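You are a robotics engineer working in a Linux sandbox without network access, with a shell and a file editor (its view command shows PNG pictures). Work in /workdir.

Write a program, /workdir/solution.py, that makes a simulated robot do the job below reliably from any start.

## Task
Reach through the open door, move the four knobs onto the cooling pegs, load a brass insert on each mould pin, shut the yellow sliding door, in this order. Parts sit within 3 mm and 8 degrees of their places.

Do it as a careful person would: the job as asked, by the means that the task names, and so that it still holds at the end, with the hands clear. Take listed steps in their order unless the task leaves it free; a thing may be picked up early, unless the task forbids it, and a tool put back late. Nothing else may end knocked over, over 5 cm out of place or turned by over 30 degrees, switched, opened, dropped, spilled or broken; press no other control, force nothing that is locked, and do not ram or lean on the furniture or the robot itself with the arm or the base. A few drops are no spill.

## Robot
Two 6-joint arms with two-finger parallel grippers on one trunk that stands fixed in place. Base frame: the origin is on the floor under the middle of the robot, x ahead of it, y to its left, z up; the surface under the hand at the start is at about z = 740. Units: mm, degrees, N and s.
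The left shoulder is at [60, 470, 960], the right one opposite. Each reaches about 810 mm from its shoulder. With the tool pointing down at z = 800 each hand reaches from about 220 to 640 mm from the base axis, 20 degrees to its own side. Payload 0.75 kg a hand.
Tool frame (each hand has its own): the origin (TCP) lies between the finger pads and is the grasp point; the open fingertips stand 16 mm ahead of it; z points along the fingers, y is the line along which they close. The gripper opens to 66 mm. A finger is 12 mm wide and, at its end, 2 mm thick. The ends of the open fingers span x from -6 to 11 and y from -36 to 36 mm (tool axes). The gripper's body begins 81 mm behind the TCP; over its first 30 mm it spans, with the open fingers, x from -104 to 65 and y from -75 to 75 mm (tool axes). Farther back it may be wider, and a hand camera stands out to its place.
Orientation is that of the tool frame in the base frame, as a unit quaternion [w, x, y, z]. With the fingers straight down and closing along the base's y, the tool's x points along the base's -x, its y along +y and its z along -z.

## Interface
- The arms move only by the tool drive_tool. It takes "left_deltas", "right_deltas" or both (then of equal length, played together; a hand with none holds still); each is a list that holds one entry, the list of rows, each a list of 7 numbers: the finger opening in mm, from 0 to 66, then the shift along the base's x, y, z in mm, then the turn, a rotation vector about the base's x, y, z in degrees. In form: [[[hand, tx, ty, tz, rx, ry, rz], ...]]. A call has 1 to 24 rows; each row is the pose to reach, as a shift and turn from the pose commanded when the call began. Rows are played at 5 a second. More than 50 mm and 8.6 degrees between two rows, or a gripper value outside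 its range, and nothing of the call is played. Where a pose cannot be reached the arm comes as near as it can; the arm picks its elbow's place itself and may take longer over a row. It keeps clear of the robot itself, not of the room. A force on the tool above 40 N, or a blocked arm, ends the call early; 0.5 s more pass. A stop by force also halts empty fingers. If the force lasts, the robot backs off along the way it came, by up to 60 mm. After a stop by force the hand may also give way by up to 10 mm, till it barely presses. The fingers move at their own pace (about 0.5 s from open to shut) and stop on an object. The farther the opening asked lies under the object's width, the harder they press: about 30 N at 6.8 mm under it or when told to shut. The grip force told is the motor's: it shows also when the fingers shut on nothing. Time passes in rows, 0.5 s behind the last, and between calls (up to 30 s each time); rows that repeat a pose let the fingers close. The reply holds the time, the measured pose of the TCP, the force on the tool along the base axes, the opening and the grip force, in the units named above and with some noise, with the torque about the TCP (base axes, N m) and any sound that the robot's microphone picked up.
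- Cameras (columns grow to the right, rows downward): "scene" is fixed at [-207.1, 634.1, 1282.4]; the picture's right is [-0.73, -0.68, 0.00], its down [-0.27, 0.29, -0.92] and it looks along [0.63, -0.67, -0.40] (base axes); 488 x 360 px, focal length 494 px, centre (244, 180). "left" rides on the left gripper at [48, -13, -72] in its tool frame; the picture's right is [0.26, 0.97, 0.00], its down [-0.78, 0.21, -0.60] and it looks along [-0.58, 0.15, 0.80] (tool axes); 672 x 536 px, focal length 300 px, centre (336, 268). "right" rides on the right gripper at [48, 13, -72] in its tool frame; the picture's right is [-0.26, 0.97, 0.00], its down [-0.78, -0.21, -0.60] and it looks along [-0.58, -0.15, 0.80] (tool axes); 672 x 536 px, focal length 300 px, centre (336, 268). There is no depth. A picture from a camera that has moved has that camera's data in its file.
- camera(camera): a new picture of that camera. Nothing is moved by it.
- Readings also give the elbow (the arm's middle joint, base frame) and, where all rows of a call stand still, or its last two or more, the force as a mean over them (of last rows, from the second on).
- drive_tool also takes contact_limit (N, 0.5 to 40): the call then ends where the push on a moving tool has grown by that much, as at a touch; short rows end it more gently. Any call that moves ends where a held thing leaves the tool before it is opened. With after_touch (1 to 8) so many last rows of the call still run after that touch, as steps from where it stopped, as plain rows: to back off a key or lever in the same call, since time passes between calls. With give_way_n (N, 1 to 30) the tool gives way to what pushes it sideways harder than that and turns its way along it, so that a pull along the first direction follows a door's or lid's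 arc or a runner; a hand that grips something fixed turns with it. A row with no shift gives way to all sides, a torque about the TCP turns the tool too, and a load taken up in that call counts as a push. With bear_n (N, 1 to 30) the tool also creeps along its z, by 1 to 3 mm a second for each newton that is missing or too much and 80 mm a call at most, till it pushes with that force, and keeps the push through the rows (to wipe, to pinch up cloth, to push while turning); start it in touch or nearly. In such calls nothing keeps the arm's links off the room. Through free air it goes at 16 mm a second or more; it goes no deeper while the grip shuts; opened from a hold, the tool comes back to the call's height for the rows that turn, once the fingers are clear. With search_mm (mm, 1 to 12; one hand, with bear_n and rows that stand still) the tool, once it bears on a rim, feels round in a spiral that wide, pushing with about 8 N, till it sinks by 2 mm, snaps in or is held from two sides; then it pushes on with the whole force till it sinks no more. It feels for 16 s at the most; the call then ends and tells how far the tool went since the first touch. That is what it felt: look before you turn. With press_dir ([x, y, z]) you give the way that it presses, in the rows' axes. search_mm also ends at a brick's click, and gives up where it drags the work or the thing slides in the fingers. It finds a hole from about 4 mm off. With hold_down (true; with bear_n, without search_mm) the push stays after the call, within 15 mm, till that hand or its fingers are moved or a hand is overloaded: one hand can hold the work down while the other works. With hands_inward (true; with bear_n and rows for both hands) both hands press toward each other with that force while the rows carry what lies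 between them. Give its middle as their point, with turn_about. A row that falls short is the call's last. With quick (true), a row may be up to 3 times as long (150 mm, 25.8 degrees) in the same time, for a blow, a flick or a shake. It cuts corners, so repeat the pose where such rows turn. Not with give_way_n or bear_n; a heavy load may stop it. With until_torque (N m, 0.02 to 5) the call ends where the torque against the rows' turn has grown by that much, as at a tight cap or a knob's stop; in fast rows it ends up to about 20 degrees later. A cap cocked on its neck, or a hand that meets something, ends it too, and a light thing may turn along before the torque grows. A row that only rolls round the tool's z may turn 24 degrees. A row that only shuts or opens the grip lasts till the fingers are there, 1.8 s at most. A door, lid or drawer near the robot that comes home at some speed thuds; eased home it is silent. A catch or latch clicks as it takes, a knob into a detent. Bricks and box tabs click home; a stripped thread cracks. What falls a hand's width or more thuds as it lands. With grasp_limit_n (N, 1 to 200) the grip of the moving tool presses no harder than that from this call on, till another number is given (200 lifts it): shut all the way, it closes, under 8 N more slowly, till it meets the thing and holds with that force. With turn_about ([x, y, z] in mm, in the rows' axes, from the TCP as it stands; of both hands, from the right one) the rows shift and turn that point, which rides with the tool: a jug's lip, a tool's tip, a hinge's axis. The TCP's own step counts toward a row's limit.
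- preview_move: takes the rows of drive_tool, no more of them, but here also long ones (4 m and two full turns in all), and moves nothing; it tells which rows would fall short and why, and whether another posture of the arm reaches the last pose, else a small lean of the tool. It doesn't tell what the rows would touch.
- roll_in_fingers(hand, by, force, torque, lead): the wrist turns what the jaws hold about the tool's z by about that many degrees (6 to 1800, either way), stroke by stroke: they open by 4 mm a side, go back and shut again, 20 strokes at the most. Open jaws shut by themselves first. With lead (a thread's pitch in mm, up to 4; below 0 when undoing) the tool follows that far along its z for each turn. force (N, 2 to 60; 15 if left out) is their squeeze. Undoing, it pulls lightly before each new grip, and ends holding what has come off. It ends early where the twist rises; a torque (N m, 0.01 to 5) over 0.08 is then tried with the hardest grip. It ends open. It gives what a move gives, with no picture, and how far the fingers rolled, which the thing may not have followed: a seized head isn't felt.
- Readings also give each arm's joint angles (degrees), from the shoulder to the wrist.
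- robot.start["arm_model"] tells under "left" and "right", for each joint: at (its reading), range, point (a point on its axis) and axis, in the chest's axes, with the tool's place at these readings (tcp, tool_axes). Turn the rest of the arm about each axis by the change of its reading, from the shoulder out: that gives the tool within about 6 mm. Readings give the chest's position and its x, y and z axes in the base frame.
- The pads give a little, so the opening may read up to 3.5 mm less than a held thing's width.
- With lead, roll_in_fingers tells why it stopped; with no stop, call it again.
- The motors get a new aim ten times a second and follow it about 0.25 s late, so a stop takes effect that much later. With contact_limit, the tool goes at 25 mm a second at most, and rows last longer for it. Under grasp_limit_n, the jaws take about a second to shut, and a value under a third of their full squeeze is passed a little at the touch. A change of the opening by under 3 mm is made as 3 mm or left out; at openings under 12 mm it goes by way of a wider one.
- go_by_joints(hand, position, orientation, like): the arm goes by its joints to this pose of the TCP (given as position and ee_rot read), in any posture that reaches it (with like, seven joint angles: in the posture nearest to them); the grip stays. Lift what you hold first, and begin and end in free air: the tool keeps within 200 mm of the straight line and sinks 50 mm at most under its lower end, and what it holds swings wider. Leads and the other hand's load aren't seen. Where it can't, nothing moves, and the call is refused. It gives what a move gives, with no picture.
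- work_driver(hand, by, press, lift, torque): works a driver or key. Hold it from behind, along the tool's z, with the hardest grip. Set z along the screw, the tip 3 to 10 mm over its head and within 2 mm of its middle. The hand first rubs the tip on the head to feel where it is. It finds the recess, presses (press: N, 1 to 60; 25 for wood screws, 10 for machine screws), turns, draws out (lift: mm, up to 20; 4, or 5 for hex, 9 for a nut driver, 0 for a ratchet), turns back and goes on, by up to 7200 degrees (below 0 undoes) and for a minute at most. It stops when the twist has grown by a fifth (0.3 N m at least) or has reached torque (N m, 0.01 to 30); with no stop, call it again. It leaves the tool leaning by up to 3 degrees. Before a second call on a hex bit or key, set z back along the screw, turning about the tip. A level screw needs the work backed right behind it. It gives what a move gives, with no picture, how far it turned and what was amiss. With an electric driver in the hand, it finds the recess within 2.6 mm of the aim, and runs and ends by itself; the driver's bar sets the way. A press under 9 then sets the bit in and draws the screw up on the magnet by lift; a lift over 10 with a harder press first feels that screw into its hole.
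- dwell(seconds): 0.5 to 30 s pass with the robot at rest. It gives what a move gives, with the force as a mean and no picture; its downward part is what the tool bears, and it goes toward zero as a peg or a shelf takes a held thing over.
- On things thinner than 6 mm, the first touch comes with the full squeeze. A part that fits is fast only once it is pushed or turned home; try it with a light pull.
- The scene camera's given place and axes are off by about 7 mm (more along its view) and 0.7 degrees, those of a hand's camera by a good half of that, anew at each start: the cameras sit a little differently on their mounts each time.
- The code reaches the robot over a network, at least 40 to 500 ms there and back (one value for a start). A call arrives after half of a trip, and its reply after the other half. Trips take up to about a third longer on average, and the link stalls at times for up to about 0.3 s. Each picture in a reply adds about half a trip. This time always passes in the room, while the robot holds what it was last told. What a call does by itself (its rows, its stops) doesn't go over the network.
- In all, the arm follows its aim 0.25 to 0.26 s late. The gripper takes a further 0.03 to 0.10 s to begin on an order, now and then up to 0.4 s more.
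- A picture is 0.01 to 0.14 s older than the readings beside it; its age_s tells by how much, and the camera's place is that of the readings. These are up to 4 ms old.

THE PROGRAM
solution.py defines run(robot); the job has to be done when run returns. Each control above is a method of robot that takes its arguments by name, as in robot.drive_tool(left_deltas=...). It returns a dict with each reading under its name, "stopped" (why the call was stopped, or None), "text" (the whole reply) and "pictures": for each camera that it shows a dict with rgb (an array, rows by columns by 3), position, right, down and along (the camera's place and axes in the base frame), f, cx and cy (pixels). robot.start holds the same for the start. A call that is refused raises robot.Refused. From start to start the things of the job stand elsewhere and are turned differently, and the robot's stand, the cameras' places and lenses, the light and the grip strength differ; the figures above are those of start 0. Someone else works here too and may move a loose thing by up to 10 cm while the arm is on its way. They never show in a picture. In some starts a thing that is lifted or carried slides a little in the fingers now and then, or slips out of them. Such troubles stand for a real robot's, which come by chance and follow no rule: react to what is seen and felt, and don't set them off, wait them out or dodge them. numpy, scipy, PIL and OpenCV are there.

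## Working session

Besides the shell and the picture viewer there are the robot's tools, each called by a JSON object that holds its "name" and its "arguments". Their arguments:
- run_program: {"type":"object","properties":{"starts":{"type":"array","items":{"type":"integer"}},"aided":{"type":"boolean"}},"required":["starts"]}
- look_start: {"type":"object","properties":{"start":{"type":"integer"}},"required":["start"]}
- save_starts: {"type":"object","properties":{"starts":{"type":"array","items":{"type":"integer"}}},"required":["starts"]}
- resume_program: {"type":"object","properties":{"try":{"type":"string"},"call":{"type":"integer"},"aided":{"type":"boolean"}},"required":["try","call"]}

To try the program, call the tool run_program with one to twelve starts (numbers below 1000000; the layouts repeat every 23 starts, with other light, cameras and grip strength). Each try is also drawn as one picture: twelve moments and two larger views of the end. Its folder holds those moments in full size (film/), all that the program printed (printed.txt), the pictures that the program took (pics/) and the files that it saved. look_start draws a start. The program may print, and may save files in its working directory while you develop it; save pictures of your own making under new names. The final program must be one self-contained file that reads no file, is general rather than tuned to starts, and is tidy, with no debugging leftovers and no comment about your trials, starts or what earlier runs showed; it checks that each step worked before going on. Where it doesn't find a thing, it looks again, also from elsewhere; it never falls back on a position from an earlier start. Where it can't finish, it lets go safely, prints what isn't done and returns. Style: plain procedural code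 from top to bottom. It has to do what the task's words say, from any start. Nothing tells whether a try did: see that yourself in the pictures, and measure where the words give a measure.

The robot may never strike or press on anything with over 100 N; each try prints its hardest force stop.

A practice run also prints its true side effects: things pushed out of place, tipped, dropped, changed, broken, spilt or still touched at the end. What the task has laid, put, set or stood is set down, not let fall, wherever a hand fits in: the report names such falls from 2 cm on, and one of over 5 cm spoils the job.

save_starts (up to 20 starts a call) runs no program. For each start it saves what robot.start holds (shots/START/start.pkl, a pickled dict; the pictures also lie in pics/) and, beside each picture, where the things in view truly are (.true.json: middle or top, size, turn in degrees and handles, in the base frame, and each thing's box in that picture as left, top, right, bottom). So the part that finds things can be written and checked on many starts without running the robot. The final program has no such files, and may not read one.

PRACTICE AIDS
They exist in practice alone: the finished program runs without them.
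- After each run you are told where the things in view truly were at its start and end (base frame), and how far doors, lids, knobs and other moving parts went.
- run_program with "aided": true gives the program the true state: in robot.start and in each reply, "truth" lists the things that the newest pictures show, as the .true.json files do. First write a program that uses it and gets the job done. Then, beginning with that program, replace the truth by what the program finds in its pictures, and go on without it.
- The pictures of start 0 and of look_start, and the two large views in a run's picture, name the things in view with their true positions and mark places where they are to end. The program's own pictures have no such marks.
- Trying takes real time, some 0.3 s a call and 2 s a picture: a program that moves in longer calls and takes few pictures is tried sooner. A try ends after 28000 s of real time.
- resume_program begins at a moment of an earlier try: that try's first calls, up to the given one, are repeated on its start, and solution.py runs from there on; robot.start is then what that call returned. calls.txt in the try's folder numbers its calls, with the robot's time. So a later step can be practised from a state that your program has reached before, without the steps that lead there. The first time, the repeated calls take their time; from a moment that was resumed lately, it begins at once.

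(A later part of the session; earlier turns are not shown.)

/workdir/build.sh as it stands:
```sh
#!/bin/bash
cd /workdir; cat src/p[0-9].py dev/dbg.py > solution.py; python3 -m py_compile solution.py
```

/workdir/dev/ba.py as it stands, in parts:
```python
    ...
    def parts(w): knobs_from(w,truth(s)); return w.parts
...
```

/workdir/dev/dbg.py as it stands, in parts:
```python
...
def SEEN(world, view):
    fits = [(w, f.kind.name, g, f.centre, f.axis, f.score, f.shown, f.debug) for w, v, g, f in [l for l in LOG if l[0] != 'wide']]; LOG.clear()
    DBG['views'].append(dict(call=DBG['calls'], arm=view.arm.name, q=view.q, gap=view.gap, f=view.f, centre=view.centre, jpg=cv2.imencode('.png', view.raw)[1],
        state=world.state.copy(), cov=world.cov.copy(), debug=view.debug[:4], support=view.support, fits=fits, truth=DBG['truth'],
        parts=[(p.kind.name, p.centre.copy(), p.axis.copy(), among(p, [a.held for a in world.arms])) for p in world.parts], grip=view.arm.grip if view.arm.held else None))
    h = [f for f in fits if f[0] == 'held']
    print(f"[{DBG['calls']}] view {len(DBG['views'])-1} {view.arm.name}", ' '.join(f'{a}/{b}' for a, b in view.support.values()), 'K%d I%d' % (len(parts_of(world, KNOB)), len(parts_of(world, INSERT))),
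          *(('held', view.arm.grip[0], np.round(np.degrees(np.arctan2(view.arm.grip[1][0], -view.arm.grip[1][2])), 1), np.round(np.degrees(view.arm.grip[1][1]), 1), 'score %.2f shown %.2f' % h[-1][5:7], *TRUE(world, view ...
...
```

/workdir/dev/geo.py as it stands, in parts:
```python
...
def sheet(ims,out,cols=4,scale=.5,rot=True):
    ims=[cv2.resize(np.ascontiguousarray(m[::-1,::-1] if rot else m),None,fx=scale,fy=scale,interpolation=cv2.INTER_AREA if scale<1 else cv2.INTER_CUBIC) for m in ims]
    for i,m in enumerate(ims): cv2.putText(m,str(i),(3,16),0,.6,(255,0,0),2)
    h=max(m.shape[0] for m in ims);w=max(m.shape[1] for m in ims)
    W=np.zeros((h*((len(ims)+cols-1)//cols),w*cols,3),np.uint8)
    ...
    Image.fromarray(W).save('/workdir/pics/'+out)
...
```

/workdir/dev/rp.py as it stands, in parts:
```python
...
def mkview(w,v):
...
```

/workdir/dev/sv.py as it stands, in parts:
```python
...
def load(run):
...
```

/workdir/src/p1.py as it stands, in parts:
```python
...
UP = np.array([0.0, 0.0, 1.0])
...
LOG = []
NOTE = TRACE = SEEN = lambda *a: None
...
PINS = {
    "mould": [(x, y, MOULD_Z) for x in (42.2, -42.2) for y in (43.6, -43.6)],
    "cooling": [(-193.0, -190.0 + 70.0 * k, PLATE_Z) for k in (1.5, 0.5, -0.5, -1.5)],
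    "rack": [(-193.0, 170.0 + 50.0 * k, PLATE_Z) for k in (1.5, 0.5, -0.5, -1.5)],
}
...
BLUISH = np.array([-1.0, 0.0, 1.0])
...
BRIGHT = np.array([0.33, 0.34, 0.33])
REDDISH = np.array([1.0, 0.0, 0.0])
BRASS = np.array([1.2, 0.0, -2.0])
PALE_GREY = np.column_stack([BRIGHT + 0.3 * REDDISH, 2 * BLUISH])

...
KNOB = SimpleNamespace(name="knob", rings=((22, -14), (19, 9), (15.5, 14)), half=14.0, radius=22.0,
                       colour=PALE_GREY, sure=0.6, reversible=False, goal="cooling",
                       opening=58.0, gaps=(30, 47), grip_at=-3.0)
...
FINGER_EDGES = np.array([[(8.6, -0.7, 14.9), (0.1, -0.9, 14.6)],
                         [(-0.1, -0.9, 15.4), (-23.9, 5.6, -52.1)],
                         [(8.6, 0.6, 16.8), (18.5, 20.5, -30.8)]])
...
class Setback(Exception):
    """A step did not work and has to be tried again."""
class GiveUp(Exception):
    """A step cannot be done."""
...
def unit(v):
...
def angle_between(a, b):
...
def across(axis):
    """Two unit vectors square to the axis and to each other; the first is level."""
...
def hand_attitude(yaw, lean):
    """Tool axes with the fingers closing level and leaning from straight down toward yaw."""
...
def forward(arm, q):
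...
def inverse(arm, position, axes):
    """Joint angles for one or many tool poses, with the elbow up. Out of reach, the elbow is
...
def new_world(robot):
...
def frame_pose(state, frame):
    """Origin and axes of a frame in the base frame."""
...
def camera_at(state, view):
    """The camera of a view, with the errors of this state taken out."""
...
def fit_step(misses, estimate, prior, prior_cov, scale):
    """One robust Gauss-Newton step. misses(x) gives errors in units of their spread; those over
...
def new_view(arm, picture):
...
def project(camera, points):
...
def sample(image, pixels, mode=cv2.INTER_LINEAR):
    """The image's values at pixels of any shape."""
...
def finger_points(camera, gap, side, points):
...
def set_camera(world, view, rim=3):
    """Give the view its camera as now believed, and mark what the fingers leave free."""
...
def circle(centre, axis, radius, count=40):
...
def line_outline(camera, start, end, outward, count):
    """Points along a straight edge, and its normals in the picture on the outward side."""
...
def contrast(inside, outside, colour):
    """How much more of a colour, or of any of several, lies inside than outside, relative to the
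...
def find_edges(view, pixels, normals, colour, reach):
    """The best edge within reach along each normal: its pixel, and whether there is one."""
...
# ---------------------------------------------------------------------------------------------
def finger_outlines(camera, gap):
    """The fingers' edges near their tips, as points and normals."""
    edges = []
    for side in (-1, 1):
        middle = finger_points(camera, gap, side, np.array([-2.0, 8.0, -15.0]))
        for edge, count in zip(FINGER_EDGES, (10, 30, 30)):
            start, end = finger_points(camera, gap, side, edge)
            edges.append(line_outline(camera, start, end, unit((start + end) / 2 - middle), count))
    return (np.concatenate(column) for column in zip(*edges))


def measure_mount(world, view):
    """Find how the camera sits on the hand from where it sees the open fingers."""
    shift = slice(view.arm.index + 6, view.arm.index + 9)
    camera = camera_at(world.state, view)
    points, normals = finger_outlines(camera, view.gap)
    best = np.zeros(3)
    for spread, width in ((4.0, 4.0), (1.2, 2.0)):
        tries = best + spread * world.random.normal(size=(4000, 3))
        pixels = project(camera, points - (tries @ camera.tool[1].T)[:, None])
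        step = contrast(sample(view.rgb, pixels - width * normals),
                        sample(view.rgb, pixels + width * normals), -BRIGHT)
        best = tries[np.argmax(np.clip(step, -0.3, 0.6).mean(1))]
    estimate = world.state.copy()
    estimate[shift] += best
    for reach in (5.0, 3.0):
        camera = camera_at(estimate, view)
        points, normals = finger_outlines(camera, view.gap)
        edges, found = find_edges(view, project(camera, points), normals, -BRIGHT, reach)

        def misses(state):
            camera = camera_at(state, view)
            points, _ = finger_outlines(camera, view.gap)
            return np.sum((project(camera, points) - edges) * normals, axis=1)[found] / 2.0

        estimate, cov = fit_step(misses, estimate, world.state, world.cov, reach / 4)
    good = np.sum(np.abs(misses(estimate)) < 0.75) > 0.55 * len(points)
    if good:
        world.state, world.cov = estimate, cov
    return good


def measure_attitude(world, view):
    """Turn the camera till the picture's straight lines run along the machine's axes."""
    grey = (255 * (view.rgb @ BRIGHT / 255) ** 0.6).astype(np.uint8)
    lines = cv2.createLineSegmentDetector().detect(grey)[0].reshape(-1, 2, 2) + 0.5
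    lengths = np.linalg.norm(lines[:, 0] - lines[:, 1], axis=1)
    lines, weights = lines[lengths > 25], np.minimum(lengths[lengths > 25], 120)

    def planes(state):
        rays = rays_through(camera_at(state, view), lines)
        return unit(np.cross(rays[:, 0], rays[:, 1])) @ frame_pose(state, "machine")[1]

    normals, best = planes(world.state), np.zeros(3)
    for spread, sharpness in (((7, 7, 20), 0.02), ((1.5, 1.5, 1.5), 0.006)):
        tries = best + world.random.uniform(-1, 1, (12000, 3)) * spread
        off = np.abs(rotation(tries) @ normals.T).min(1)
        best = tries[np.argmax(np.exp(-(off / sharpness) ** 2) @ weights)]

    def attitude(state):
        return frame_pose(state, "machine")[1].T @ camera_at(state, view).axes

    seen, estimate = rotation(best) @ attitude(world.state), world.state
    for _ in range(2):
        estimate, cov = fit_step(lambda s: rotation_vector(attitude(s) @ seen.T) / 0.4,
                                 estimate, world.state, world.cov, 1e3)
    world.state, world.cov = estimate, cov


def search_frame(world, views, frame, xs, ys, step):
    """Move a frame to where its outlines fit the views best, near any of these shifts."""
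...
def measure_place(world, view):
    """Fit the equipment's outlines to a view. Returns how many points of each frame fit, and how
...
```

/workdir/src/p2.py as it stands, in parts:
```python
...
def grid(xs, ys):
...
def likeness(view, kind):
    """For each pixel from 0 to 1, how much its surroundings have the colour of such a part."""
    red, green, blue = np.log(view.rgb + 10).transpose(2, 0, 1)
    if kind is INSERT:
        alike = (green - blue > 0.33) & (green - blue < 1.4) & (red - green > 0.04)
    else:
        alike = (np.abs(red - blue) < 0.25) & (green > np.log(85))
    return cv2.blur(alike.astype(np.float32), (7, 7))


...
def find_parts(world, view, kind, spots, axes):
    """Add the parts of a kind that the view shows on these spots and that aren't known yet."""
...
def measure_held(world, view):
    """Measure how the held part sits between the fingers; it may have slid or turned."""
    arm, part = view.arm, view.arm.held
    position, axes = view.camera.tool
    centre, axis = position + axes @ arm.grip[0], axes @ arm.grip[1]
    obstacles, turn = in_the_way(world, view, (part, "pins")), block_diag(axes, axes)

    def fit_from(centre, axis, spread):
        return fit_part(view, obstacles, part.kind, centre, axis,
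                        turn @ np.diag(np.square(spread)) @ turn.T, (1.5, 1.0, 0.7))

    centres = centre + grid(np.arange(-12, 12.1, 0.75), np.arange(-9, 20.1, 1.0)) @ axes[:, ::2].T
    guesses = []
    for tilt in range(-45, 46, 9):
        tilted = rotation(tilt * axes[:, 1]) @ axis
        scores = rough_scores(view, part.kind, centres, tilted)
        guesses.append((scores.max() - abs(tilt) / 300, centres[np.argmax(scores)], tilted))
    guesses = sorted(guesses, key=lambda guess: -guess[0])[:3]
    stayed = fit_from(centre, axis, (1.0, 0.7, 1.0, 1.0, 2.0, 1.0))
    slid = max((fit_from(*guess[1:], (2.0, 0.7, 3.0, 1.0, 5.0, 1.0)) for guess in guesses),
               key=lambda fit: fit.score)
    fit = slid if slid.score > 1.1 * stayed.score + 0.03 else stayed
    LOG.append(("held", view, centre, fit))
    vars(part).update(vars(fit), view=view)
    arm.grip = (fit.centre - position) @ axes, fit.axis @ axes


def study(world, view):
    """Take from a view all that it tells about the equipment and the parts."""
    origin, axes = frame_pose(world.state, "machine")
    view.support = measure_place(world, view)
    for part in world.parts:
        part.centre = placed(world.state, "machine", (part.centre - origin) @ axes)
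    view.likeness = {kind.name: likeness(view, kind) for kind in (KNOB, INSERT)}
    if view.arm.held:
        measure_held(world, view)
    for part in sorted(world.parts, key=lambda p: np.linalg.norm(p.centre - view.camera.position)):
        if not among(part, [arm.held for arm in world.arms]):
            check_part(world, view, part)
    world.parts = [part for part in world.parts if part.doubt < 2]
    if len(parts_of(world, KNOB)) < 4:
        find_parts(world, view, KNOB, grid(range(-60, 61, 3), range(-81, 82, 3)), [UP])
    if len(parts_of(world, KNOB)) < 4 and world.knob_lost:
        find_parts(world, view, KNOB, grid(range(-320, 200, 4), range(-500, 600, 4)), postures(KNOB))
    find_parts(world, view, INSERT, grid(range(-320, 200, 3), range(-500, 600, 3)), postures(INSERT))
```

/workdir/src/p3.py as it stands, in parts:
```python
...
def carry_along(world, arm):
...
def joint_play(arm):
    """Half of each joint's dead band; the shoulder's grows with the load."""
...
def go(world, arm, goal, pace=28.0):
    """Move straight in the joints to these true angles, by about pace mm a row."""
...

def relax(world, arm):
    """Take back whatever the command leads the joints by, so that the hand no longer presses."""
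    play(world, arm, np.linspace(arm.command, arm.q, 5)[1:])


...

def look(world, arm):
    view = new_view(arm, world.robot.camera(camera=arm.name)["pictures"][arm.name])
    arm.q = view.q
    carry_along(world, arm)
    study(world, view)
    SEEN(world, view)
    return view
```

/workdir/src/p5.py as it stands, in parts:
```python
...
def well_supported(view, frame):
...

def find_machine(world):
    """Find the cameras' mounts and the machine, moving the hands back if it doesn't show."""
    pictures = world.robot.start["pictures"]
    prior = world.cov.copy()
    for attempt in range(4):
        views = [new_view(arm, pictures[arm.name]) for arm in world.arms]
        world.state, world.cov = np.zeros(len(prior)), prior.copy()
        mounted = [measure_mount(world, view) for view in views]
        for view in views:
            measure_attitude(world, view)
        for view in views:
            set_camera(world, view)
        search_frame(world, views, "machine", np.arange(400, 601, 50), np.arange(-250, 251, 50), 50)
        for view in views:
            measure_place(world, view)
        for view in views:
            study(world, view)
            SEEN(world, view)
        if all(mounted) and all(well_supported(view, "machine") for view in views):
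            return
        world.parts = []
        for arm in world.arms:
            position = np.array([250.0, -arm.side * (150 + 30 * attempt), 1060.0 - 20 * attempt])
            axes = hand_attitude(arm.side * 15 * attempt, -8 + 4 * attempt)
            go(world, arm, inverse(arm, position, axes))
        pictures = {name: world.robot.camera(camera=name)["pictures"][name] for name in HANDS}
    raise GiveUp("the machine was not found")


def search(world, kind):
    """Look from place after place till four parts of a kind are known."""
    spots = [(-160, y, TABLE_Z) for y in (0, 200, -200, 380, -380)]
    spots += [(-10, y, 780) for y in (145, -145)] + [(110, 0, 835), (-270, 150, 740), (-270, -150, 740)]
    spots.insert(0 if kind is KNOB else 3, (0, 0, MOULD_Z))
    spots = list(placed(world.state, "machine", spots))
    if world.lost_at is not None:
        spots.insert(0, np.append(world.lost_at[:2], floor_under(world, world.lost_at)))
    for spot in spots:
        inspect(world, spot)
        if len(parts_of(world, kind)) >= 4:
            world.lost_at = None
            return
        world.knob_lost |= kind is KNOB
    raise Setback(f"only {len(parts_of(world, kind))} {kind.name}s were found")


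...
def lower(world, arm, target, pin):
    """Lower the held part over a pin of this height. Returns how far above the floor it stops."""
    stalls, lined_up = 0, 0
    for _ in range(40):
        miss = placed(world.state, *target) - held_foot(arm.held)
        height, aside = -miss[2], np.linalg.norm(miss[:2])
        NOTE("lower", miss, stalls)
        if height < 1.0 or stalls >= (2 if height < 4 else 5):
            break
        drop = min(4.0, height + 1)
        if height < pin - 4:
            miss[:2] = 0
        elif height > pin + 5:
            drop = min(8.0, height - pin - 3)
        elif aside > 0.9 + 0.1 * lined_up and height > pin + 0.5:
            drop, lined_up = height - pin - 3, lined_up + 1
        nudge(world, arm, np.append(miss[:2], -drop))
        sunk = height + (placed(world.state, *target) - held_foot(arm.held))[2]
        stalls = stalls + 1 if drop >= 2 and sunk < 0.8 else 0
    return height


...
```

View /workdir/pics/sv.png

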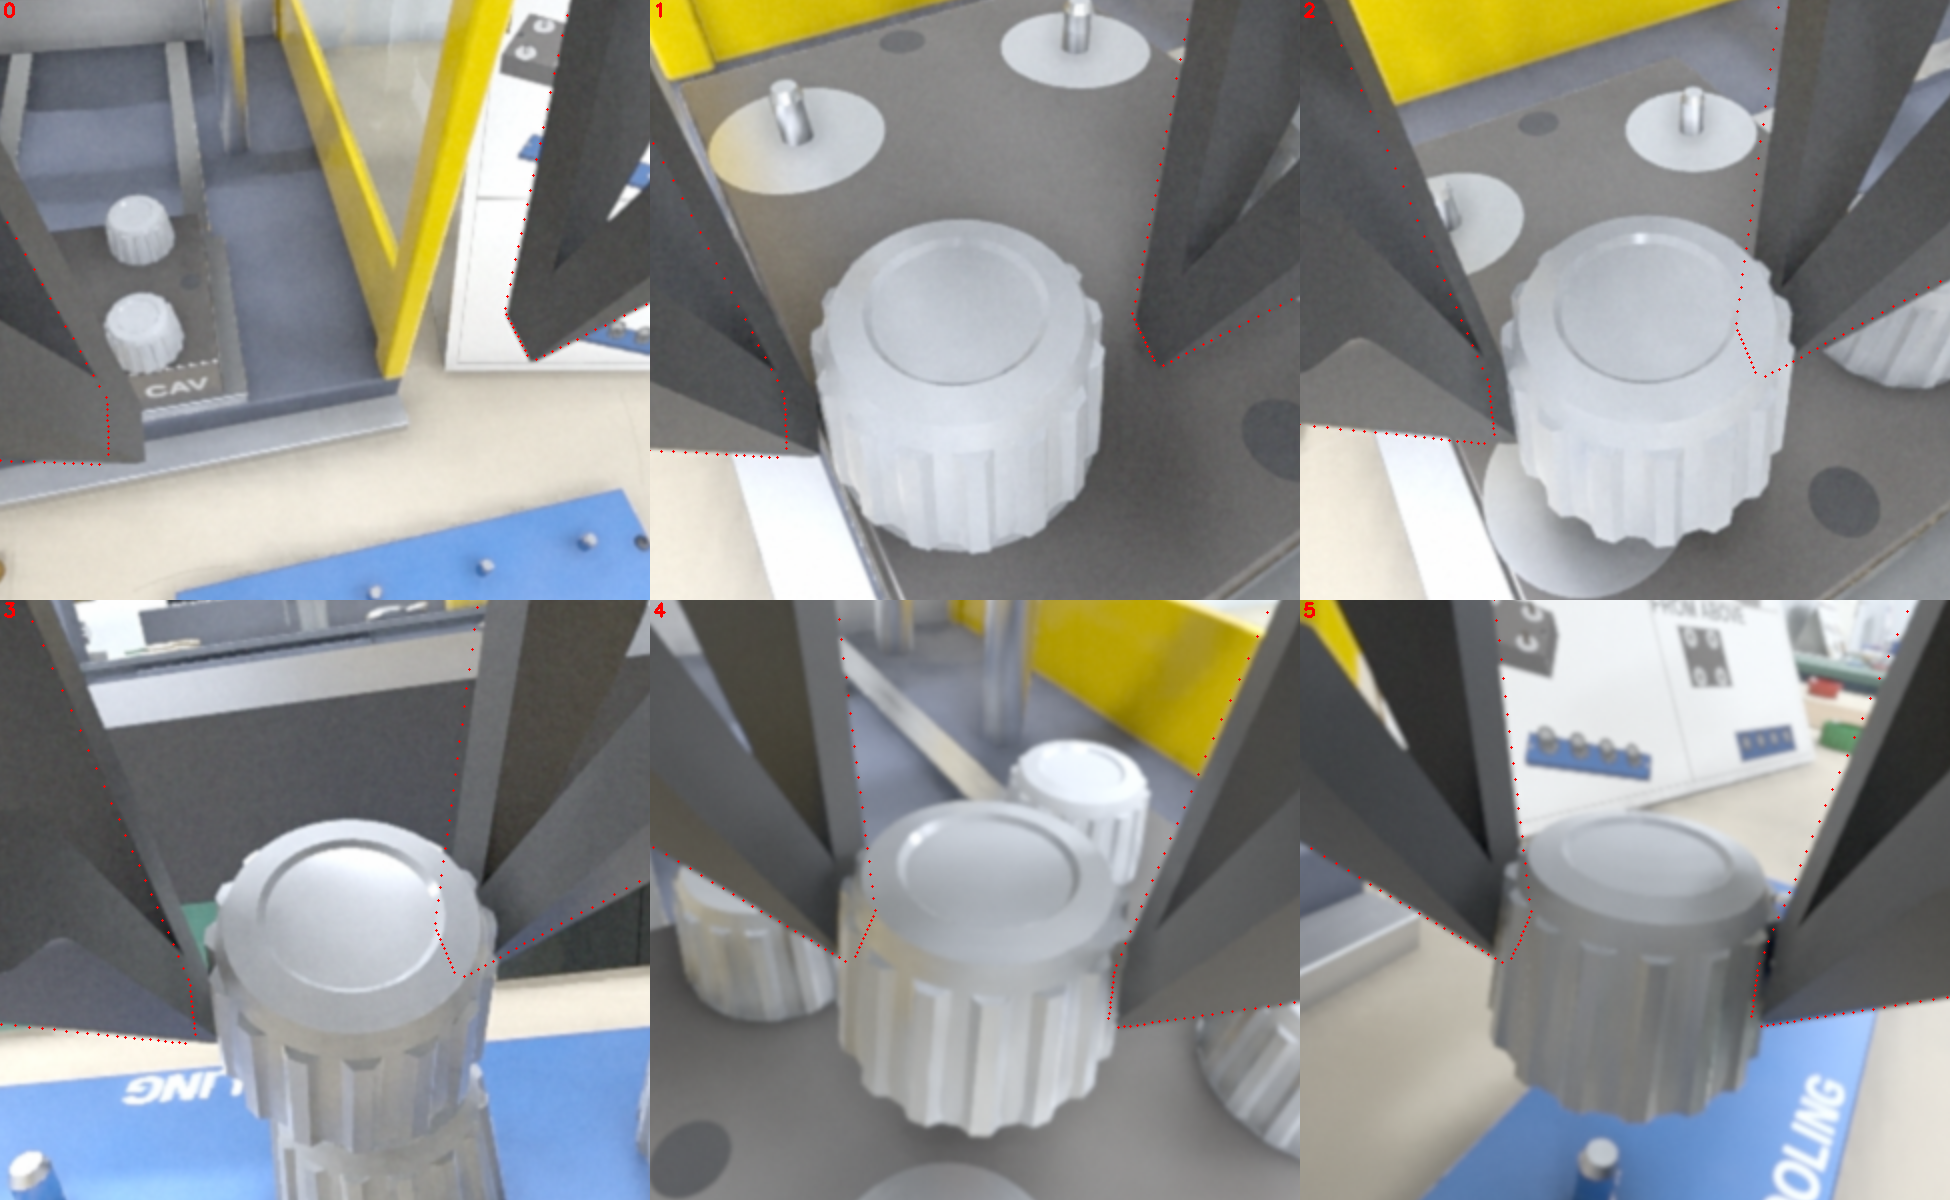

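```bash
cd /workdir/dev && python3 ../tab.py 0 23 | cut -c1-220; cat > t26.py <<'EOF'
import rp
from rp import *
D=load(11); ims=[]
for i in (2,3,4,7,8,9,10,13):
    v=D['views'][i]; w=new_world(SimpleNamespace(start=D['start'])); w.state=v['state']; view=mkview(w,v); cam=camera_at(w.state,view)
    f=min([f for f in v['fits'] if f[1]=='knob'],key=lambda f:np.linalg.norm(f[3]-cam.position)); c,ax=f[3],f[4]
    g=np.linspace(-24,24,481); X,Y=np.meshgrid(g,g); e=across(ax); P=c+14*ax+X[...,None]*e[0]+Y[...,None]*e[1]
    im=sample(view.rgb,project(cam,P)); im=np.clip((im-im[140:340,140:340].mean())*3+150,0,255).astype(np.uint8)
    for r in (10,15,20): 
        for a in np.linspace(0,6.28,36): cv2.circle(im,(int(240+10*r*np.cos(a)),int(240+10*r*np.sin(a))),1,(255,0,0),-1)
    ims.append(im)
sheet(ims,'sv.png',cols=4,scale=.9,rot=False)
EOF
python3 t26.py
```

```text
Traceback (most recent call last):
  File "/workdir/dev/../tab.py", line 3, in <module>
    d=pickle.load(open(f'shots/{s}/start.pkl','rb'))
                  ~~~~^^^^^^^^^^^^^^^^^^^^^^^^^^^^^
FileNotFoundError: [Errno 2] No such file or directory: 'shots/0/start.pkl'
```

View /workdir/pics/sv.png

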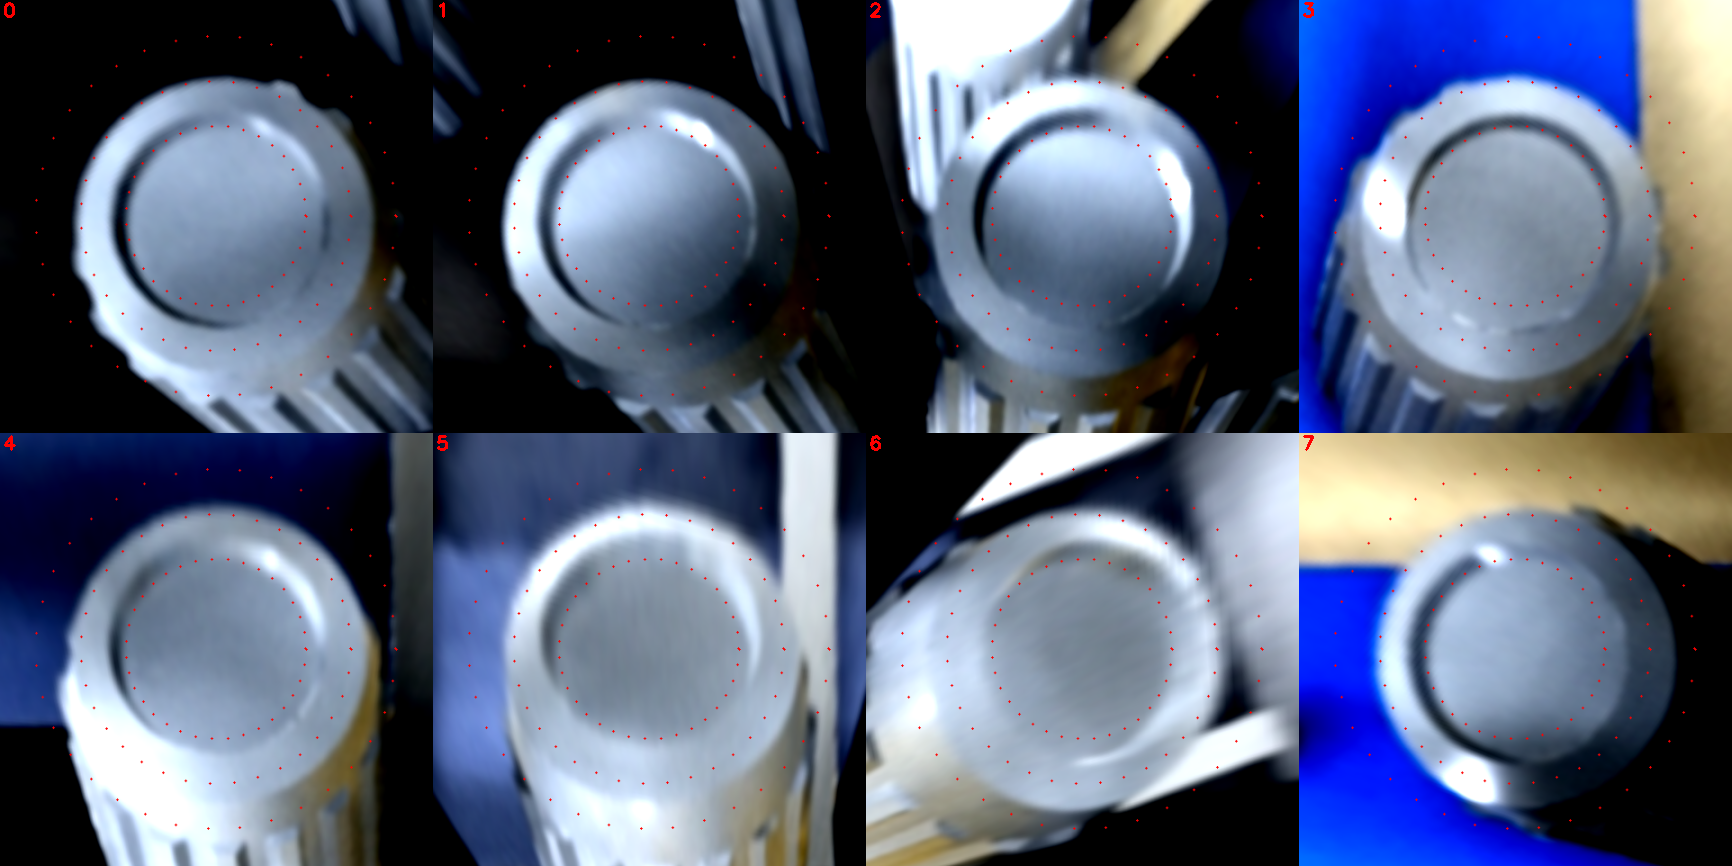

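```bash
cd /workdir && python3 tab.py 0 23 | cut -c1-230; python3 - <<'EOF'
p=open('src/p1.py').read()
old=p[p.index('def finger_outlines'):p.index('def measure_attitude')]
new='''def finger_outlines(camera, gap):
    """Three edges near the tip of each finger, as points and normals."""
    edges = []
    for side in (-1, 1):
        middle = finger_points(camera, gap, side, np.array([-2.0, 8.0, -15.0]))
        for edge in FINGER_EDGES:
            start, end = finger_points(camera, gap, side, edge)
            edges.append(line_outline(camera, start, end, unit((start + end) / 2 - middle), 20))
    return [np.array(column) for column in zip(*edges)]


def measure_mount(world, views):
    """Find how a camera sits on its hand from where its views show the open fingers. True if
    each of their edges was found."""
    shift = slice(views[0].arm.index + 6, views[0].arm.index + 9)
    camera, gap = camera_at(world.state, views[0]), views[0].gap
    points, normals = (column.reshape(120, -1) for column in finger_outlines(camera, gap))
    best = np.zeros(3)
    for spread, width in ((4.0, 4.0), (1.2, 2.0)):
        tries = best + spread * world.random.normal(size=(4000, 3))
        pixels = project(camera, points - (tries @ camera.tool[1].T)[:, None])
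        steps = [contrast(sample(view.rgb, pixels - width * normals),
                          sample(view.rgb, pixels + width * normals), -BRIGHT) for view in views]
        best = tries[np.argmax(np.clip(steps, -0.3, 0.6).mean((0, 2)))]

    def pixels_for(state):
        camera = camera_at(state, views[0])
        return project(camera, finger_outlines(camera, gap)[0].reshape(-1, 3))

    def misses(state):
        return np.sum((pixels_for(state) - edges) * normals, axis=-1)[found] / 2.5

    estimate = world.state.copy()
    estimate[shift] += best
    for reach in (5.0, 3.0):
        edges, found = (np.array(column) for column in zip(
            *(find_edges(view, pixels_for(estimate), normals, -BRIGHT, reach) for view in views)))
        estimate, cov = fit_step(misses, estimate, world.state, world.cov, reach / 5)
    world.state, world.cov = estimate, cov
    found[found] = np.abs(misses(estimate)) < 0.6
    LOG.append(("wide", found.any(0).reshape(6, -1).mean(1)))
    return found.any(0).reshape(6, -1).mean(1).min() > 0.5


'''
p=p.replace(old,new)
p=p.replace("PALE_GREY = np.column_stack([BRIGHT + 0.3 * REDDISH, 2 * BLUISH])","GREY = np.column_stack([BRIGHT + 0.3 * REDDISH, 2 * BLUISH, -BLUISH])").replace("colour=PALE_GREY","colour=GREY")
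open('src/p1.py','w').write(p)

p=open('src/p2.py').read()
p=p.replace("alike = (np.abs(red - blue) < 0.25) & (green > np.log(85))","alike = (np.abs(red - blue) < 0.25) & (green > np.log(45))")
p=p.replace('''    slid = max((fit_from(*guess[1:], (2.0, 0.7, 3.0, 1.0, 5.0, 1.0)) for guess in guesses),
               key=lambda fit: fit.score)
    fit = slid if slid.score > 1.1 * stayed.score + 0.03 else stayed
''','''    slid = [fit_from(*guess[1:], (2.0, 0.7, 3.0, 1.0, 4.0, 1.0)) for guess in guesses]
    fit = max(stayed, *slid, key=lambda fit: fit.score * (1.0 if fit is stayed else 0.88)
              - angle_between(fit.axis, axis) / 150)
''')
p=p.replace("guesses.append((scores.max() - abs(tilt) / 300,","guesses.append((scores.max() - abs(tilt) / 200,")
p=p.replace('''        find_parts(world, view, KNOB, grid(range(-60, 61, 3), range(-81, 82, 3)), [UP])
''','''        spots = np.vstack([grid(range(-60, 61, 3), range(-81, 82, 3)), np.array(PINS["cooling"])[:, :2]])
        find_parts(world, view, KNOB, spots, [UP])
''')
old=p[p.index('def study'):p.index('    for part in world.parts:\n        part.centre = placed')]
new='''def locate(world, view):
    """Fit the equipment to a view, allowing for greater errors of the arm if need be. A view that
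    won't fit changes nothing."""
    state, cov = world.state, world.cov
    for doubt in (0.0, 1.0):
        joints = np.arange(view.arm.index, view.arm.index + 6)
        world.cov[joints, joints] += doubt * np.square([0.3, 0.4, 0.4, 1.0, 1.0, 1.0])
        view.support = measure_place(world, view)
        fitting, shown = np.sum(list(view.support.values()), axis=0)
        if fitting >= 0.45 * shown:
            return
        world.state, world.cov = state, cov
    raise Setback("the picture does not match the machine")


def study(world, view):
    """Take from a view all that it tells about the equipment and the parts."""
    origin, axes = frame_pose(world.state, "machine")
    locate(world, view)
'''
p=p.replace(old,new)
open('src/p2.py','w').write(p)

p=open('src/p3.py').read()
old=p[p.index('def look(world'):]
new='''def take_view(world, arm):
    view = new_view(arm, world.robot.camera(camera=arm.name)["pictures"][arm.name])
    arm.q = view.q
    carry_along(world, arm)
    return view


def look(world, arm):
    view = take_view(world, arm)
    try:
        study(world, view)
    finally:
        SEEN(world, view)
    return view
'''
p=p.replace(old,new)
p=p.replace('''def relax(world''','''def strain(arm):
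    """How far the command leads the TCP beyond what the joints' play explains."""
    lead, half_play = arm.command - arm.q, joint_play(arm)
    return forward(arm, arm.q + lead - np.clip(lead, -half_play, half_play))[0] - forward(arm, arm.q)[0]


def relax(world''')
open('src/p3.py','w').write(p)

p=open('src/p5.py').read()
old=p[p.index('def find_machine'):p.index('def search(')]
new='''def find_machine(world):
    """Find the cameras' mounts and the machine. The hands turn outward, where the fingers stand
    against a lighter ground, and draw back if that is not enough."""
    views = [new_view(arm, world.robot.start["pictures"][arm.name]) for arm in world.arms]
    prior = world.cov
    for back, yaw, lean in ((0, 50, 0), (30, 20, -12), (40, 70, 0), (50, -10, -8)):
        world.state, world.cov, world.parts = np.zeros(len(prior)), prior.copy(), []
        for arm, first in zip(world.arms, views):
            position = forward(arm, first.q)[0] - [back, 0, 0]
            go(world, arm, inverse(arm, position, hand_attitude(-arm.side * yaw, lean)))
        views += [take_view(world, arm) for arm in world.arms]
        if not all([measure_mount(world, views[k::2]) for k in range(2)]):
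            continue
        for view in views:
            measure_attitude(world, view)
        for view in views:
            set_camera(world, view)
        search_frame(world, views, "machine", np.arange(400, 601, 50), np.arange(-250, 251, 50), 50)
        try:
            for view in views:
                locate(world, view)
            for view in views:
                study(world, view)
                SEEN(world, view)
        except Setback:
            continue
        if sum(well_supported(view, "machine") for view in views) >= 2:
            return
    raise GiveUp("the machine was not found")


'''
p=p.replace(old,new)
p=p.replace('''        NOTE("lower", miss, stalls)
        if height < 1.0 or stalls >= (2 if height < 4 else 5):
''','''        NOTE("lower", miss, stalls, strain(arm), arm.force)
        if height < 1.0 or stalls >= (2 if height < 4 else 5) or np.linalg.norm(strain(arm)) > 22:
''')
open('src/p5.py','w').write(p)
p=open('dev/dbg.py').read()
p=p.replace("debug=view.debug[:4], support=view.support,","debug=view.debug[:4], support=view.support, mounts=[a.mount for a in world.arms],")
open('dev/dbg.py','w').write(p)
EOF
./build.sh; sed -n '/^def measure_attitude/,/^def likeliest/p' src/p1.py | head -5
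```

```text
== 0 [276.3, 85.9, 1060.9] [261.3, -123.6, 1098.9] [0.0, 0.1, 960.0] [60.0, 470.0, 0.0] [-207.1  634.1 1282.4]
   fluted [433, -54, 849] [456, 11, 849] [517, -54, 849] [517, 33, 849]
   brass  [268, -87, 761] [278, 313, 749] [363, 145, 747]T90 [387, 54, 763]
   yellow [394, 373, 1003][[349.0, 225.0, 930.0]]395.0[0.0, 1.0, 0.0]
== 1 [336.1, 246.2, 1077.9] [287.8, -29.0, 1062.9] [0.1, 0.1, 959.8] [60.0, 470.0, 0.0] [-341.   535.6 1446.3]
   fluted [433, 134, 849] [439, 72, 849] [517, 47, 849] [517, 134, 849]
   brass  [271, 307, 761] [282, 216, 761] [319, 289, 749] [350, 374, 749]
   yellow [394, 473, 1003][[349.0, 325.0, 930.0]]395.0[0.0, 1.0, 0.0]
== 2 [305.6, 177.6, 1034.3] [338.4, -101.7, 1033.3] [0.0, -0.1, 959.9] [60.0, 470.0, 0.0] [-975.5 -951.4 1651.3]
   fluted [433, -3, 849] [433, 84, 849] [497, 20, 849] [517, 84, 849]
   brass  [315, 331, 749] [358, 244, 747]T90 [368, 327, 749] [394, 126, 763]
   yellow [394, 423, 1003][[349.0, 275.0, 930.0]]395.0[0.0, 1.0, 0.0]
== 3 [351.0, 48.1, 1032.1] [350.4, -229.0, 1029.7] [0.2, 0.1, 959.8] [60.0, 470.0, 0.0] [-489.   724.2 1431.4]
   fluted [433, -154, 849] [446, -89, 849] [517, -154, 849] [517, -67, 849]
   brass  [276, -130, 749] [326, 4, 749] [327, 87, 749] [374, 75, 749]
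   yellow [394, 273, 1003][[349.0, 125.0, 930.0]]395.0[0.0, 1.0, 0.0]
   other {'name': 'leaflet', 'centre': [494.0, -571.0, 873.0], 'size': [420.0, 193.0, 265.0], 'yaw': -83.0, 'tilt': 0, 'foot_top_z': [740.0, 1005.0], 'box': [0, 181, 295, 508]}
== 4 [283.8, 54.8, 1130.6] [284.5, -210.1, 1149.3] [0.0, 0.1, 959.9] [60.0, 470.0, 0.0] [  -51.  -1021.2  1299.9]
   fluted [483, -153, 849] [509, -71, 849] [567, -153, 849] [567, -66, 849]
   brass  [305, 216, 749] [308, 83, 761] [388, -146, 749] [406, 36, 749]
   yellow [444, 273, 1003][[399.0, 125.0, 930.0]]395.0[0.0, 1.0, 0.0]
== 5 [349.1, 49.9, 1032.7] [286.3, -208.3, 1133.7] [-0.1, 0.0, 959.9] [60.0, 470.0, 0.0] [-303.6  462.8 1173.9]
   fluted [483, -153, 849] [483, -66, 849] [549, -85, 849] [567, -153, 849]
   brass  [310, 208, 749] [325, -71, 749] [363, -13, 747]T90
   yellow [444, 273, 1003][[399.0, 125.0, 930.0]]395.0[0.0, 1.0, 0.0]
== 6 [274.0, 91.6, 1071.8] [264.0, -116.8, 1081.4] [-0.0, 0.1, 960.0] [60.0, 470.0, 0.0] [-699.8 -813.5 1429.7]
   fluted [433, -54, 849] [458, 14, 849] [517, -54, 849] [517, 33, 849]
   brass  [327, 183, 749] [346, 59, 749] [348, 149, 749]T180 [355, 304, 749]
   yellow [394, 373, 1003][[349.0, 225.0, 930.0]]395.0[0.0, 1.0, 0.0]
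== 7 [340.1, 91.8, 1032.9] [302.7, -183.2, 1062.7] [-0.0, -0.2, 959.8] [60.0, 470.0, 0.0] [-228.9  598.  1206.2]
   fluted [433, -104, 849] [451, -43, 849] [517, -104, 849] [517, -17, 849]
   brass  [324, 37, 749] [340, -134, 749] [392, 111, 763]
   yellow [394, 323, 1003][[349.0, 175.0, 930.0]]395.0[0.0, 1.0, 0.0]
== 8 [273.3, 95.3, 1075.9] [333.6, -117.3, 1033.3] [0.2, 0.0, 960.0] [60.0, 470.0, 0.0] [ -69.8  699.2 1291. ]
   fluted [433, -54, 849] [452, 8, 849] [517, -54, 849] [517, 33, 849]
   brass  [316, 250, 749] [335, 55, 749] [355, 91, 749] [359, 152, 749]
   yellow [394, 373, 1003][[349.0, 225.0, 930.0]]395.0[0.0, 1.0, 0.0]
   other {'name': 'leaflet', 'centre': [434.0, -506.0, 873.0], 'size': [420.0, 193.0, 265.0], 'yaw': -97.0, 'tilt': 0, 'foot_top_z': [740.0, 1005.0], 'box': [0, 184, 254, 484]}
== 9 [333.9, 116.3, 1033.6] [275.1, -86.9, 1079.6] [0.1, -0.1, 960.0] [60.0, 470.0, 0.0] [-375.   515.4 1298.7]
   fluted [433, -54, 849] [455, 20, 849] [517, -54, 849] [517, 33, 849]
   brass  [261, 317, 749] [338, -73, 749] [375, -23, 749] [394, -120, 763]
   yellow [394, 373, 1003][[349.0, 225.0, 930.0]]395.0[0.0, 1.0, 0.0]
== 10 [279.5, 78.1, 1092.8] [318.5, -151.7, 1057.5] [-0.1, 0.0, 959.9] [60.0, 470.0, 0.0] [-125.4   37.4 1508.2]
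   fluted [433, -104, 849] [433, -17, 849] [495, -78, 849] [517, -17, 849]
   brass  [281, -63, 749] [341, -119, 749]
   yellow [394, 323, 1003][[349.0, 175.0, 930.0]]395.0[0.0, 1.0, 0.0]
== 11 [294.9, 196.4, 1098.6] [284.2, -48.7, 1071.4] [0.0, 0.1, 959.9] [60.0, 470.0, 0.0] [-165.9 -821.1 1338.7]
   fluted [433, 133, 849] [449, 67, 849] [517, 46, 849] [517, 133, 849]
   brass  [261, 417, 749] [324, 37, 749] [340, 396, 749] [366, 243, 749]
   yellow [394, 473, 1003][[349.0, 325.0, 930.0]]395.0[0.0, 1.0, 0.0]
== 12 [261.9, 123.1, 1101.4] [316.9, -158.5, 1034.1] [0.1, -0.1, 959.8] [60.0, 470.0, 0.0] [-245.8  633.9 1214.1]
   fluted [433, -54, 849] [433, 33, 849] [493, 13, 849] [517, -54, 849]
   brass  [287, -34, 749] [322, 100, 749] [350, 40, 749] [352, 160, 747]T90
   yellow [394, 373, 1003][[349.0, 225.0, 930.0]]395.0[0.0, 1.0, 0.0]
   other {'name': 'leaflet', 'centre': [488.0, -478.0, 873.0], 'size': [420.0, 193.0, 265.0], 'yaw': -88.0, 'tilt': 0, 'foot_top_z': [740.0, 1005.0], 'box': [3, 212, 296, 504]}
== 13 [269.2, 108.1, 1096.5] [265.2, -116.0, 1095.5] [-0.0, -0.0, 960.1] [60.0, 470.0, 0.0] [-132.8  744.6 1857.7]
   fluted [433, 33, 849] [459, -35, 849] [517, -54, 849] [517, 33, 849]
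   brass  [277, 24, 749] [280, 304, 749] [321, 117, 749] [351, 301, 749]
   yellow [394, 373, 1003][[349.0, 225.0, 930.0]]395.0[0.0, 1.0, 0.0]
== 14 [294.4, 195.0, 1073.1] [345.3, -74.5, 1033.1] [0.1, -0.1, 960.0] [60.0, 470.0, 0.0] [   77.6 -1015.6  1137. ]
   fluted [433, -4, 849] [433, 83, 849] [493, 74, 849] [517, -4, 849]
   brass  [272, 79, 749] [331, 24, 749] [361, 145, 749] [368, 347, 749]
   yellow [394, 423, 1003][[349.0, 275.0, 930.0]]395.0[0.0, 1.0, 0.0]
   other {'name': 'leaflet', 'centre': [510.0, -425.0, 873.0], 'size': [420.0, 193.0, 265.0], 'yaw': -87.0, 'tilt': 0, 'foot_top_z': [740.0, 1005.0], 'box': [12, 214, 300, 498]}
== 15 [315.2, 157.8, 1076.2] [312.1, -164.8, 1071.3] [-0.1, -0.0, 960.0] [60.0, 470.0, 0.0] [-156.  -935.1 1243.2]
   fluted [433, -54, 849] [455, 9, 849] [517, -54, 849] [517, 33, 849]
   brass  [320, 296, 749] [325, 82, 749] [349, -78, 749] [396, 2, 763]
   yellow [394, 373, 1003][[349.0, 225.0, 930.0]]395.0[0.0, 1.0, 0.0]
   other {'name': 'leaflet', 'centre': [493.0, -462.0, 873.0], 'size': [420.0, 193.0, 265.0], 'yaw': -82.0, 'tilt': 0, 'foot_top_z': [740.0, 1005.0], 'box': [3, 150, 320, 449]}
== 16 [278.3, 80.4, 1058.1] [290.8, -201.9, 1058.8] [0.0, 0.0, 959.8] [60.0, 470.0, 0.0] [   58.8 -1109.3  1177.6]
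   fluted [433, -104, 849] [456, -39, 849] [517, -104, 849] [517, -17, 849]
   brass  [264, -23, 749] [266, 260, 749] [313, 257, 749] [367, 96, 749]
   yellow [394, 323, 1003][[349.0, 175.0, 930.0]]395.0[0.0, 1.0, 0.0]
== 17 [272.1, 97.9, 1082.8] [316.6, -156.6, 1034.0] [-0.0, 0.0, 960.0] [60.0, 470.0, 0.0] [-328.9  520.3 1316.1]
   fluted [433, -54, 849] [458, 8, 849] [517, -54, 849] [517, 33, 849]
   brass  [301, -32, 747]T90 [350, -60, 749] [398, 130, 763]
   yellow [394, 373, 1003][[349.0, 225.0, 930.0]]395.0[0.0, 1.0, 0.0]
   other {'name': 'leaflet', 'centre': [526.0, -446.0, 873.0], 'size': [420.0, 193.0, 265.0], 'yaw': -90.0, 'tilt': 0, 'foot_top_z': [740.0, 1005.0], 'box': [0, 226, 327, 521]}
== 18 [271.9, 99.7, 1101.1] [273.8, -92.6, 1072.2] [-0.1, 0.0, 960.0] [60.0, 470.0, 0.0] [-121.8   29.4 1508.9]
   fluted [433, -54, 849] [453, 13, 849] [517, -54, 849] [517, 33, 849]
   brass  [316, 80, 749] [343, 298, 749] [355, 153, 749] [394, 92, 763]
   yellow [394, 373, 1003][[349.0, 225.0, 930.0]]395.0[0.0, 1.0, 0.0]
== 19 [307.1, 177.0, 1128.8] [280.6, -68.7, 1054.0] [-0.1, 0.2, 960.0] [60.0, 470.0, 0.0] [-337.7 1554.3 2329. ]
   fluted [433, -4, 849] [439, 59, 849] [517, -4, 849] [517, 83, 849]
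   brass  [293, 290, 761] [311, 199, 749] [321, 18, 749] [336, -35, 749]
   yellow [394, 423, 1003][[349.0, 275.0, 930.0]]395.0[0.0, 1.0, 0.0]
   other {'name': 'leaflet', 'centre': [395.0, -432.0, 873.0], 'size': [420.0, 193.0, 265.0], 'yaw': -101.0, 'tilt': 0, 'foot_top_z': [740.0, 1005.0], 'box': [0, 163, 277, 426]}
== 20 [280.8, 71.9, 1127.2] [319.6, -268.9, 1104.9] [0.1, -0.1, 960.1] [60.0, 470.0, 0.0] [   20.4 -1101.   1115.3]
   fluted [483, -154, 849] [509, -72, 849] [567, -154, 849] [567, -67, 849]
   brass  [292, 203, 749] [333, 20, 761] [410, 149, 749] [447, 25, 763]
   yellow [444, 273, 1003][[399.0, 125.0, 930.0]]395.0[0.0, 1.0, 0.0]
== 21 [318.7, 152.7, 1033.7] [324.5, -140.2, 1033.5] [-0.1, -0.1, 960.1] [60.0, 470.0, 0.0] [-126.    29.8 1501.9]
   fluted [433, -54, 849] [452, 15, 849] [517, -54, 849] [517, 33, 849]
   brass  [284, 321, 749] [330, 296, 749] [357, -76, 749]
   yellow [394, 373, 1003][[349.0, 225.0, 930.0]]395.0[0.0, 1.0, 0.0]
   other {'name': 'leaflet', 'centre': [435.0, -473.0, 873.0], 'size': [420.0, 193.0, 265.0], 'yaw': -98.0, 'tilt': 0, 'foot_top_z': [740.0, 1005.0], 'box': [0, 183, 280, 476]}
== 22 [336.3, 245.8, 1034.6] [342.8, -77.6, 1032.6] [-0.0, -0.1, 960.0] [60.0, 470.0, 0.0] [-115.9   12.7 1512.5]
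   fluted [433, 46, 849] [455, 110, 849] [517, 46, 849] [517, 133, 849]
   brass  [276, 409, 749] [354, 375, 749] [387, 187, 763] [394, 78, 763]
   yellow [394, 473, 1003][[349.0, 325.0, 930.0]]395.0[0.0, 1.0, 0.0]
   other {'name': 'leaflet', 'centre': [496.0, -392.0, 873.0], 'size': [420.0, 193.0, 265.0], 'yaw': -78.0, 'tilt': 0, 'foot_top_z': [740.0, 1005.0], 'box': [0, 168, 308, 536]}
def measure_attitude(world, view):
    """Turn the camera till the picture's straight lines run along the machine's axes."""
    grey = (255 * (view.rgb @ BRIGHT / 255) ** 0.6).astype(np.uint8)
    lines = cv2.createLineSegmentDetector().detect(grey)[0].reshape(-1, 2, 2) + 0.5
    lengths = np.linalg.norm(lines[:, 0] - lines[:, 1], axis=1)
```

{"name": "run_program", "arguments": {"starts": [6], "aided": true}}

```text
start 6: the program ran to its end; ended at 886 s after 460 calls; force stops 0; side effects: none; picture: runs/012_start6/film.png
truly, at the start (base frame, mm): fluted knob middle [458.0, 14.0, 849.0], turned -97.0 degrees; brass insert middle [355.0, 304.0, 749.0], turned 125.0 degrees; fluted knob middle [433.0, -54.0, 849.0], turned -90.0 degrees; brass insert middle [327.0, 183.0, 749.0], turned 99.0 degrees; fluted knob middle [517.0, 33.0, 849.0], turned -90.0 degrees; brass insert middle [348.0, 149.0, 749.0], turned 170.0 degrees; fluted knob middle [517.0, -54.0, 849.0], turned -90.0 degrees; brass insert middle [346.0, 59.0, 749.0], turned -19.0 degrees; yellow sliding door middle [394.0, 373.0, 1003.0], slid to 395.0 (shut 0.0, open 395.0)
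truly, at the end (base frame, mm): fluted knob middle [282.0, -95.0, 766.0], turned -127.0 degrees; brass insert middle [517.0, 34.0, 844.0], turned -171.0 degrees; fluted knob middle [282.0, -235.0, 766.0], turned 179.0 degrees; brass insert middle [433.0, -54.0, 844.0], turned 55.0 degrees; fluted knob middle [282.0, -165.0, 766.0], turned -147.0 degrees; brass insert middle [433.0, 34.0, 844.0], turned -173.0 degrees; fluted knob middle [282.0, -305.0, 766.0], turned -146.0 degrees; brass insert middle [517.0, -53.0, 844.0], turned 98.0 degrees; yellow sliding door middle [394.0, 372.0, 1003.0], slid to 393.9 (shut 0.0, open 395.0); leaflet middle [477.0, -488.0, 873.0], turned -101.0 degrees
truly, parts that move: yellow sliding door slides from 0 (shut) to 395 (open) mm: 395 at the start, 393.1 to 395 on the way, 393.9 at the end
21.1] 0 [-0.8  0.2 -4.5] [ 0.1 -0.2  1.8]
[335] lower [  1.8  -0.8 -17.1] 0 [ 1.1 -1.1  3.2] [-3.5  5.1  0.6]
[336] lower [  0.7  -2.  -16.3] 0 [-0.7  0.  -0.7] [-4.2  3.8 -0.2]
[337] lower [  1.2   1.2 -17.4] 0 [-1.2  0.2 -0.9] [-4.4  7.1 -0.6]
[338] lower [  0.5   2.  -18.8] 0 [-0.2  1.1 -0.4] [-0.3  0.5 -3.5]
[339] lower [ -1.1   0.9 -19.4] 0 [-1.7  1.3 -1.6] [ 4.1 -4.3 -3.3]
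[340] lower [ -0.3  -0.2 -18.5] 0 [-1.   0.2  0. ] [ 5.7 -7.7 -1.1]
[341] lower [  1.3   0.1 -13.4] 0 [-1.4 -0.8 -0.4] [-4.3  5.5  1. ]
[342] lower [  0.8   1.3 -12.7] 1 [-0.5  0.1 -0.6] [-5.6  6.3  2.5]
[343] lower [  0.    1.9 -12.8] 2 [-0.4  1.5 -3.8] [-3.2  3.6  3.7]
[344] lower [  0.    1.7 -12.7] 3 [-0.4  3.  -7.1] [-3.3  2.5  5.7]
[345] lower [-1.8  0.1 -6.9] 0 [-1.8  2.4 -3.8] [ 5.3 -5.9  3.8]
[346] lower [-1.7  0.2 -3.2] 0 [-1.   1.5 -1.2] [-1.1  2.5  2.3]
[347] lower [-1.6  0.1 -1.1] 0 [-0.8  1.2 -1. ] [-1.4  0.2  2.2]
[348] lower [-1.5  0.1 -0.1] 0 [-0.7  1.2 -1.7] [-0.2 -0.7  1.8]
[352] view 63 left 81/81 121/129 0/0 0/0 0/0 K4 I4
[359] view 64 right 149/208 220/233 0/0 0/0 41/45 K4 I4
[361] view 65 right 208/283 246/278 0/0 24/28 30/31 K4 I4
[361] door left [ 0.8 -0.4 -0.5] 418.5 393.5
[366] view 66 left 188/305 212/264 0/0 0/0 79/101 K4 I4
[371] handle gap 15.8
Setback: the fingers missed the handle.
[376] door left [ 0.8 -0.4 -0.5] 419.3 394.3
[378] view 67 left 215/313 185/241 0/0 0/0 77/101 K4 I4
[383] handle gap 15.8
Setback: the fingers missed the handle.
[388] door left [ 0.8 -0.4 -0.5] 419.0 394.0
[390] view 68 left 230/314 198/248 0/0 0/0 79/101 K4 I4
[395] handle gap 15.8
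Setback: the fingers missed the handle.
[400] door left [ 0.8 -0.4 -0.5] 418.8 393.8
[402] view 69 left 229/308 197/251 0/0 0/0 77/100 K4 I4
[407] handle gap 15.8
Setback: the fingers missed the handle.
[412] door left [ 0.8 -0.4 -0.5] 418.7 393.7
[414] view 70 left 226/311 201/252 0/0 0/0 76/100 K4 I4
[419] handle gap 15.8
Setback: the fingers missed the handle.
[424] door left [ 0.8 -0.4 -0.5] 418.1 393.1
[426] view 71 left 226/305 215/262 0/0 0/0 79/101 K4 I4
[431] handle gap 15.8
Setback: the fingers missed the handle.
[436] door left [ 0.8 -0.4 -0.5] 417.3 392.3
[438] view 72 left 237/319 201/243 0/0 0/0 79/101 K4 I4
[443] handle gap 15.8
Setback: the fingers missed the handle.
[448] door left [ 0.8 -0.4 -0.5] 417.0 392.0
[450] view 73 left 231/305 204/254 0/0 0/0 80/100 K4 I4
[455] handle gap 15.8
Setback: the fingers missed the handle.
Not done: the door is not shut.
real 434 cpu 125
```

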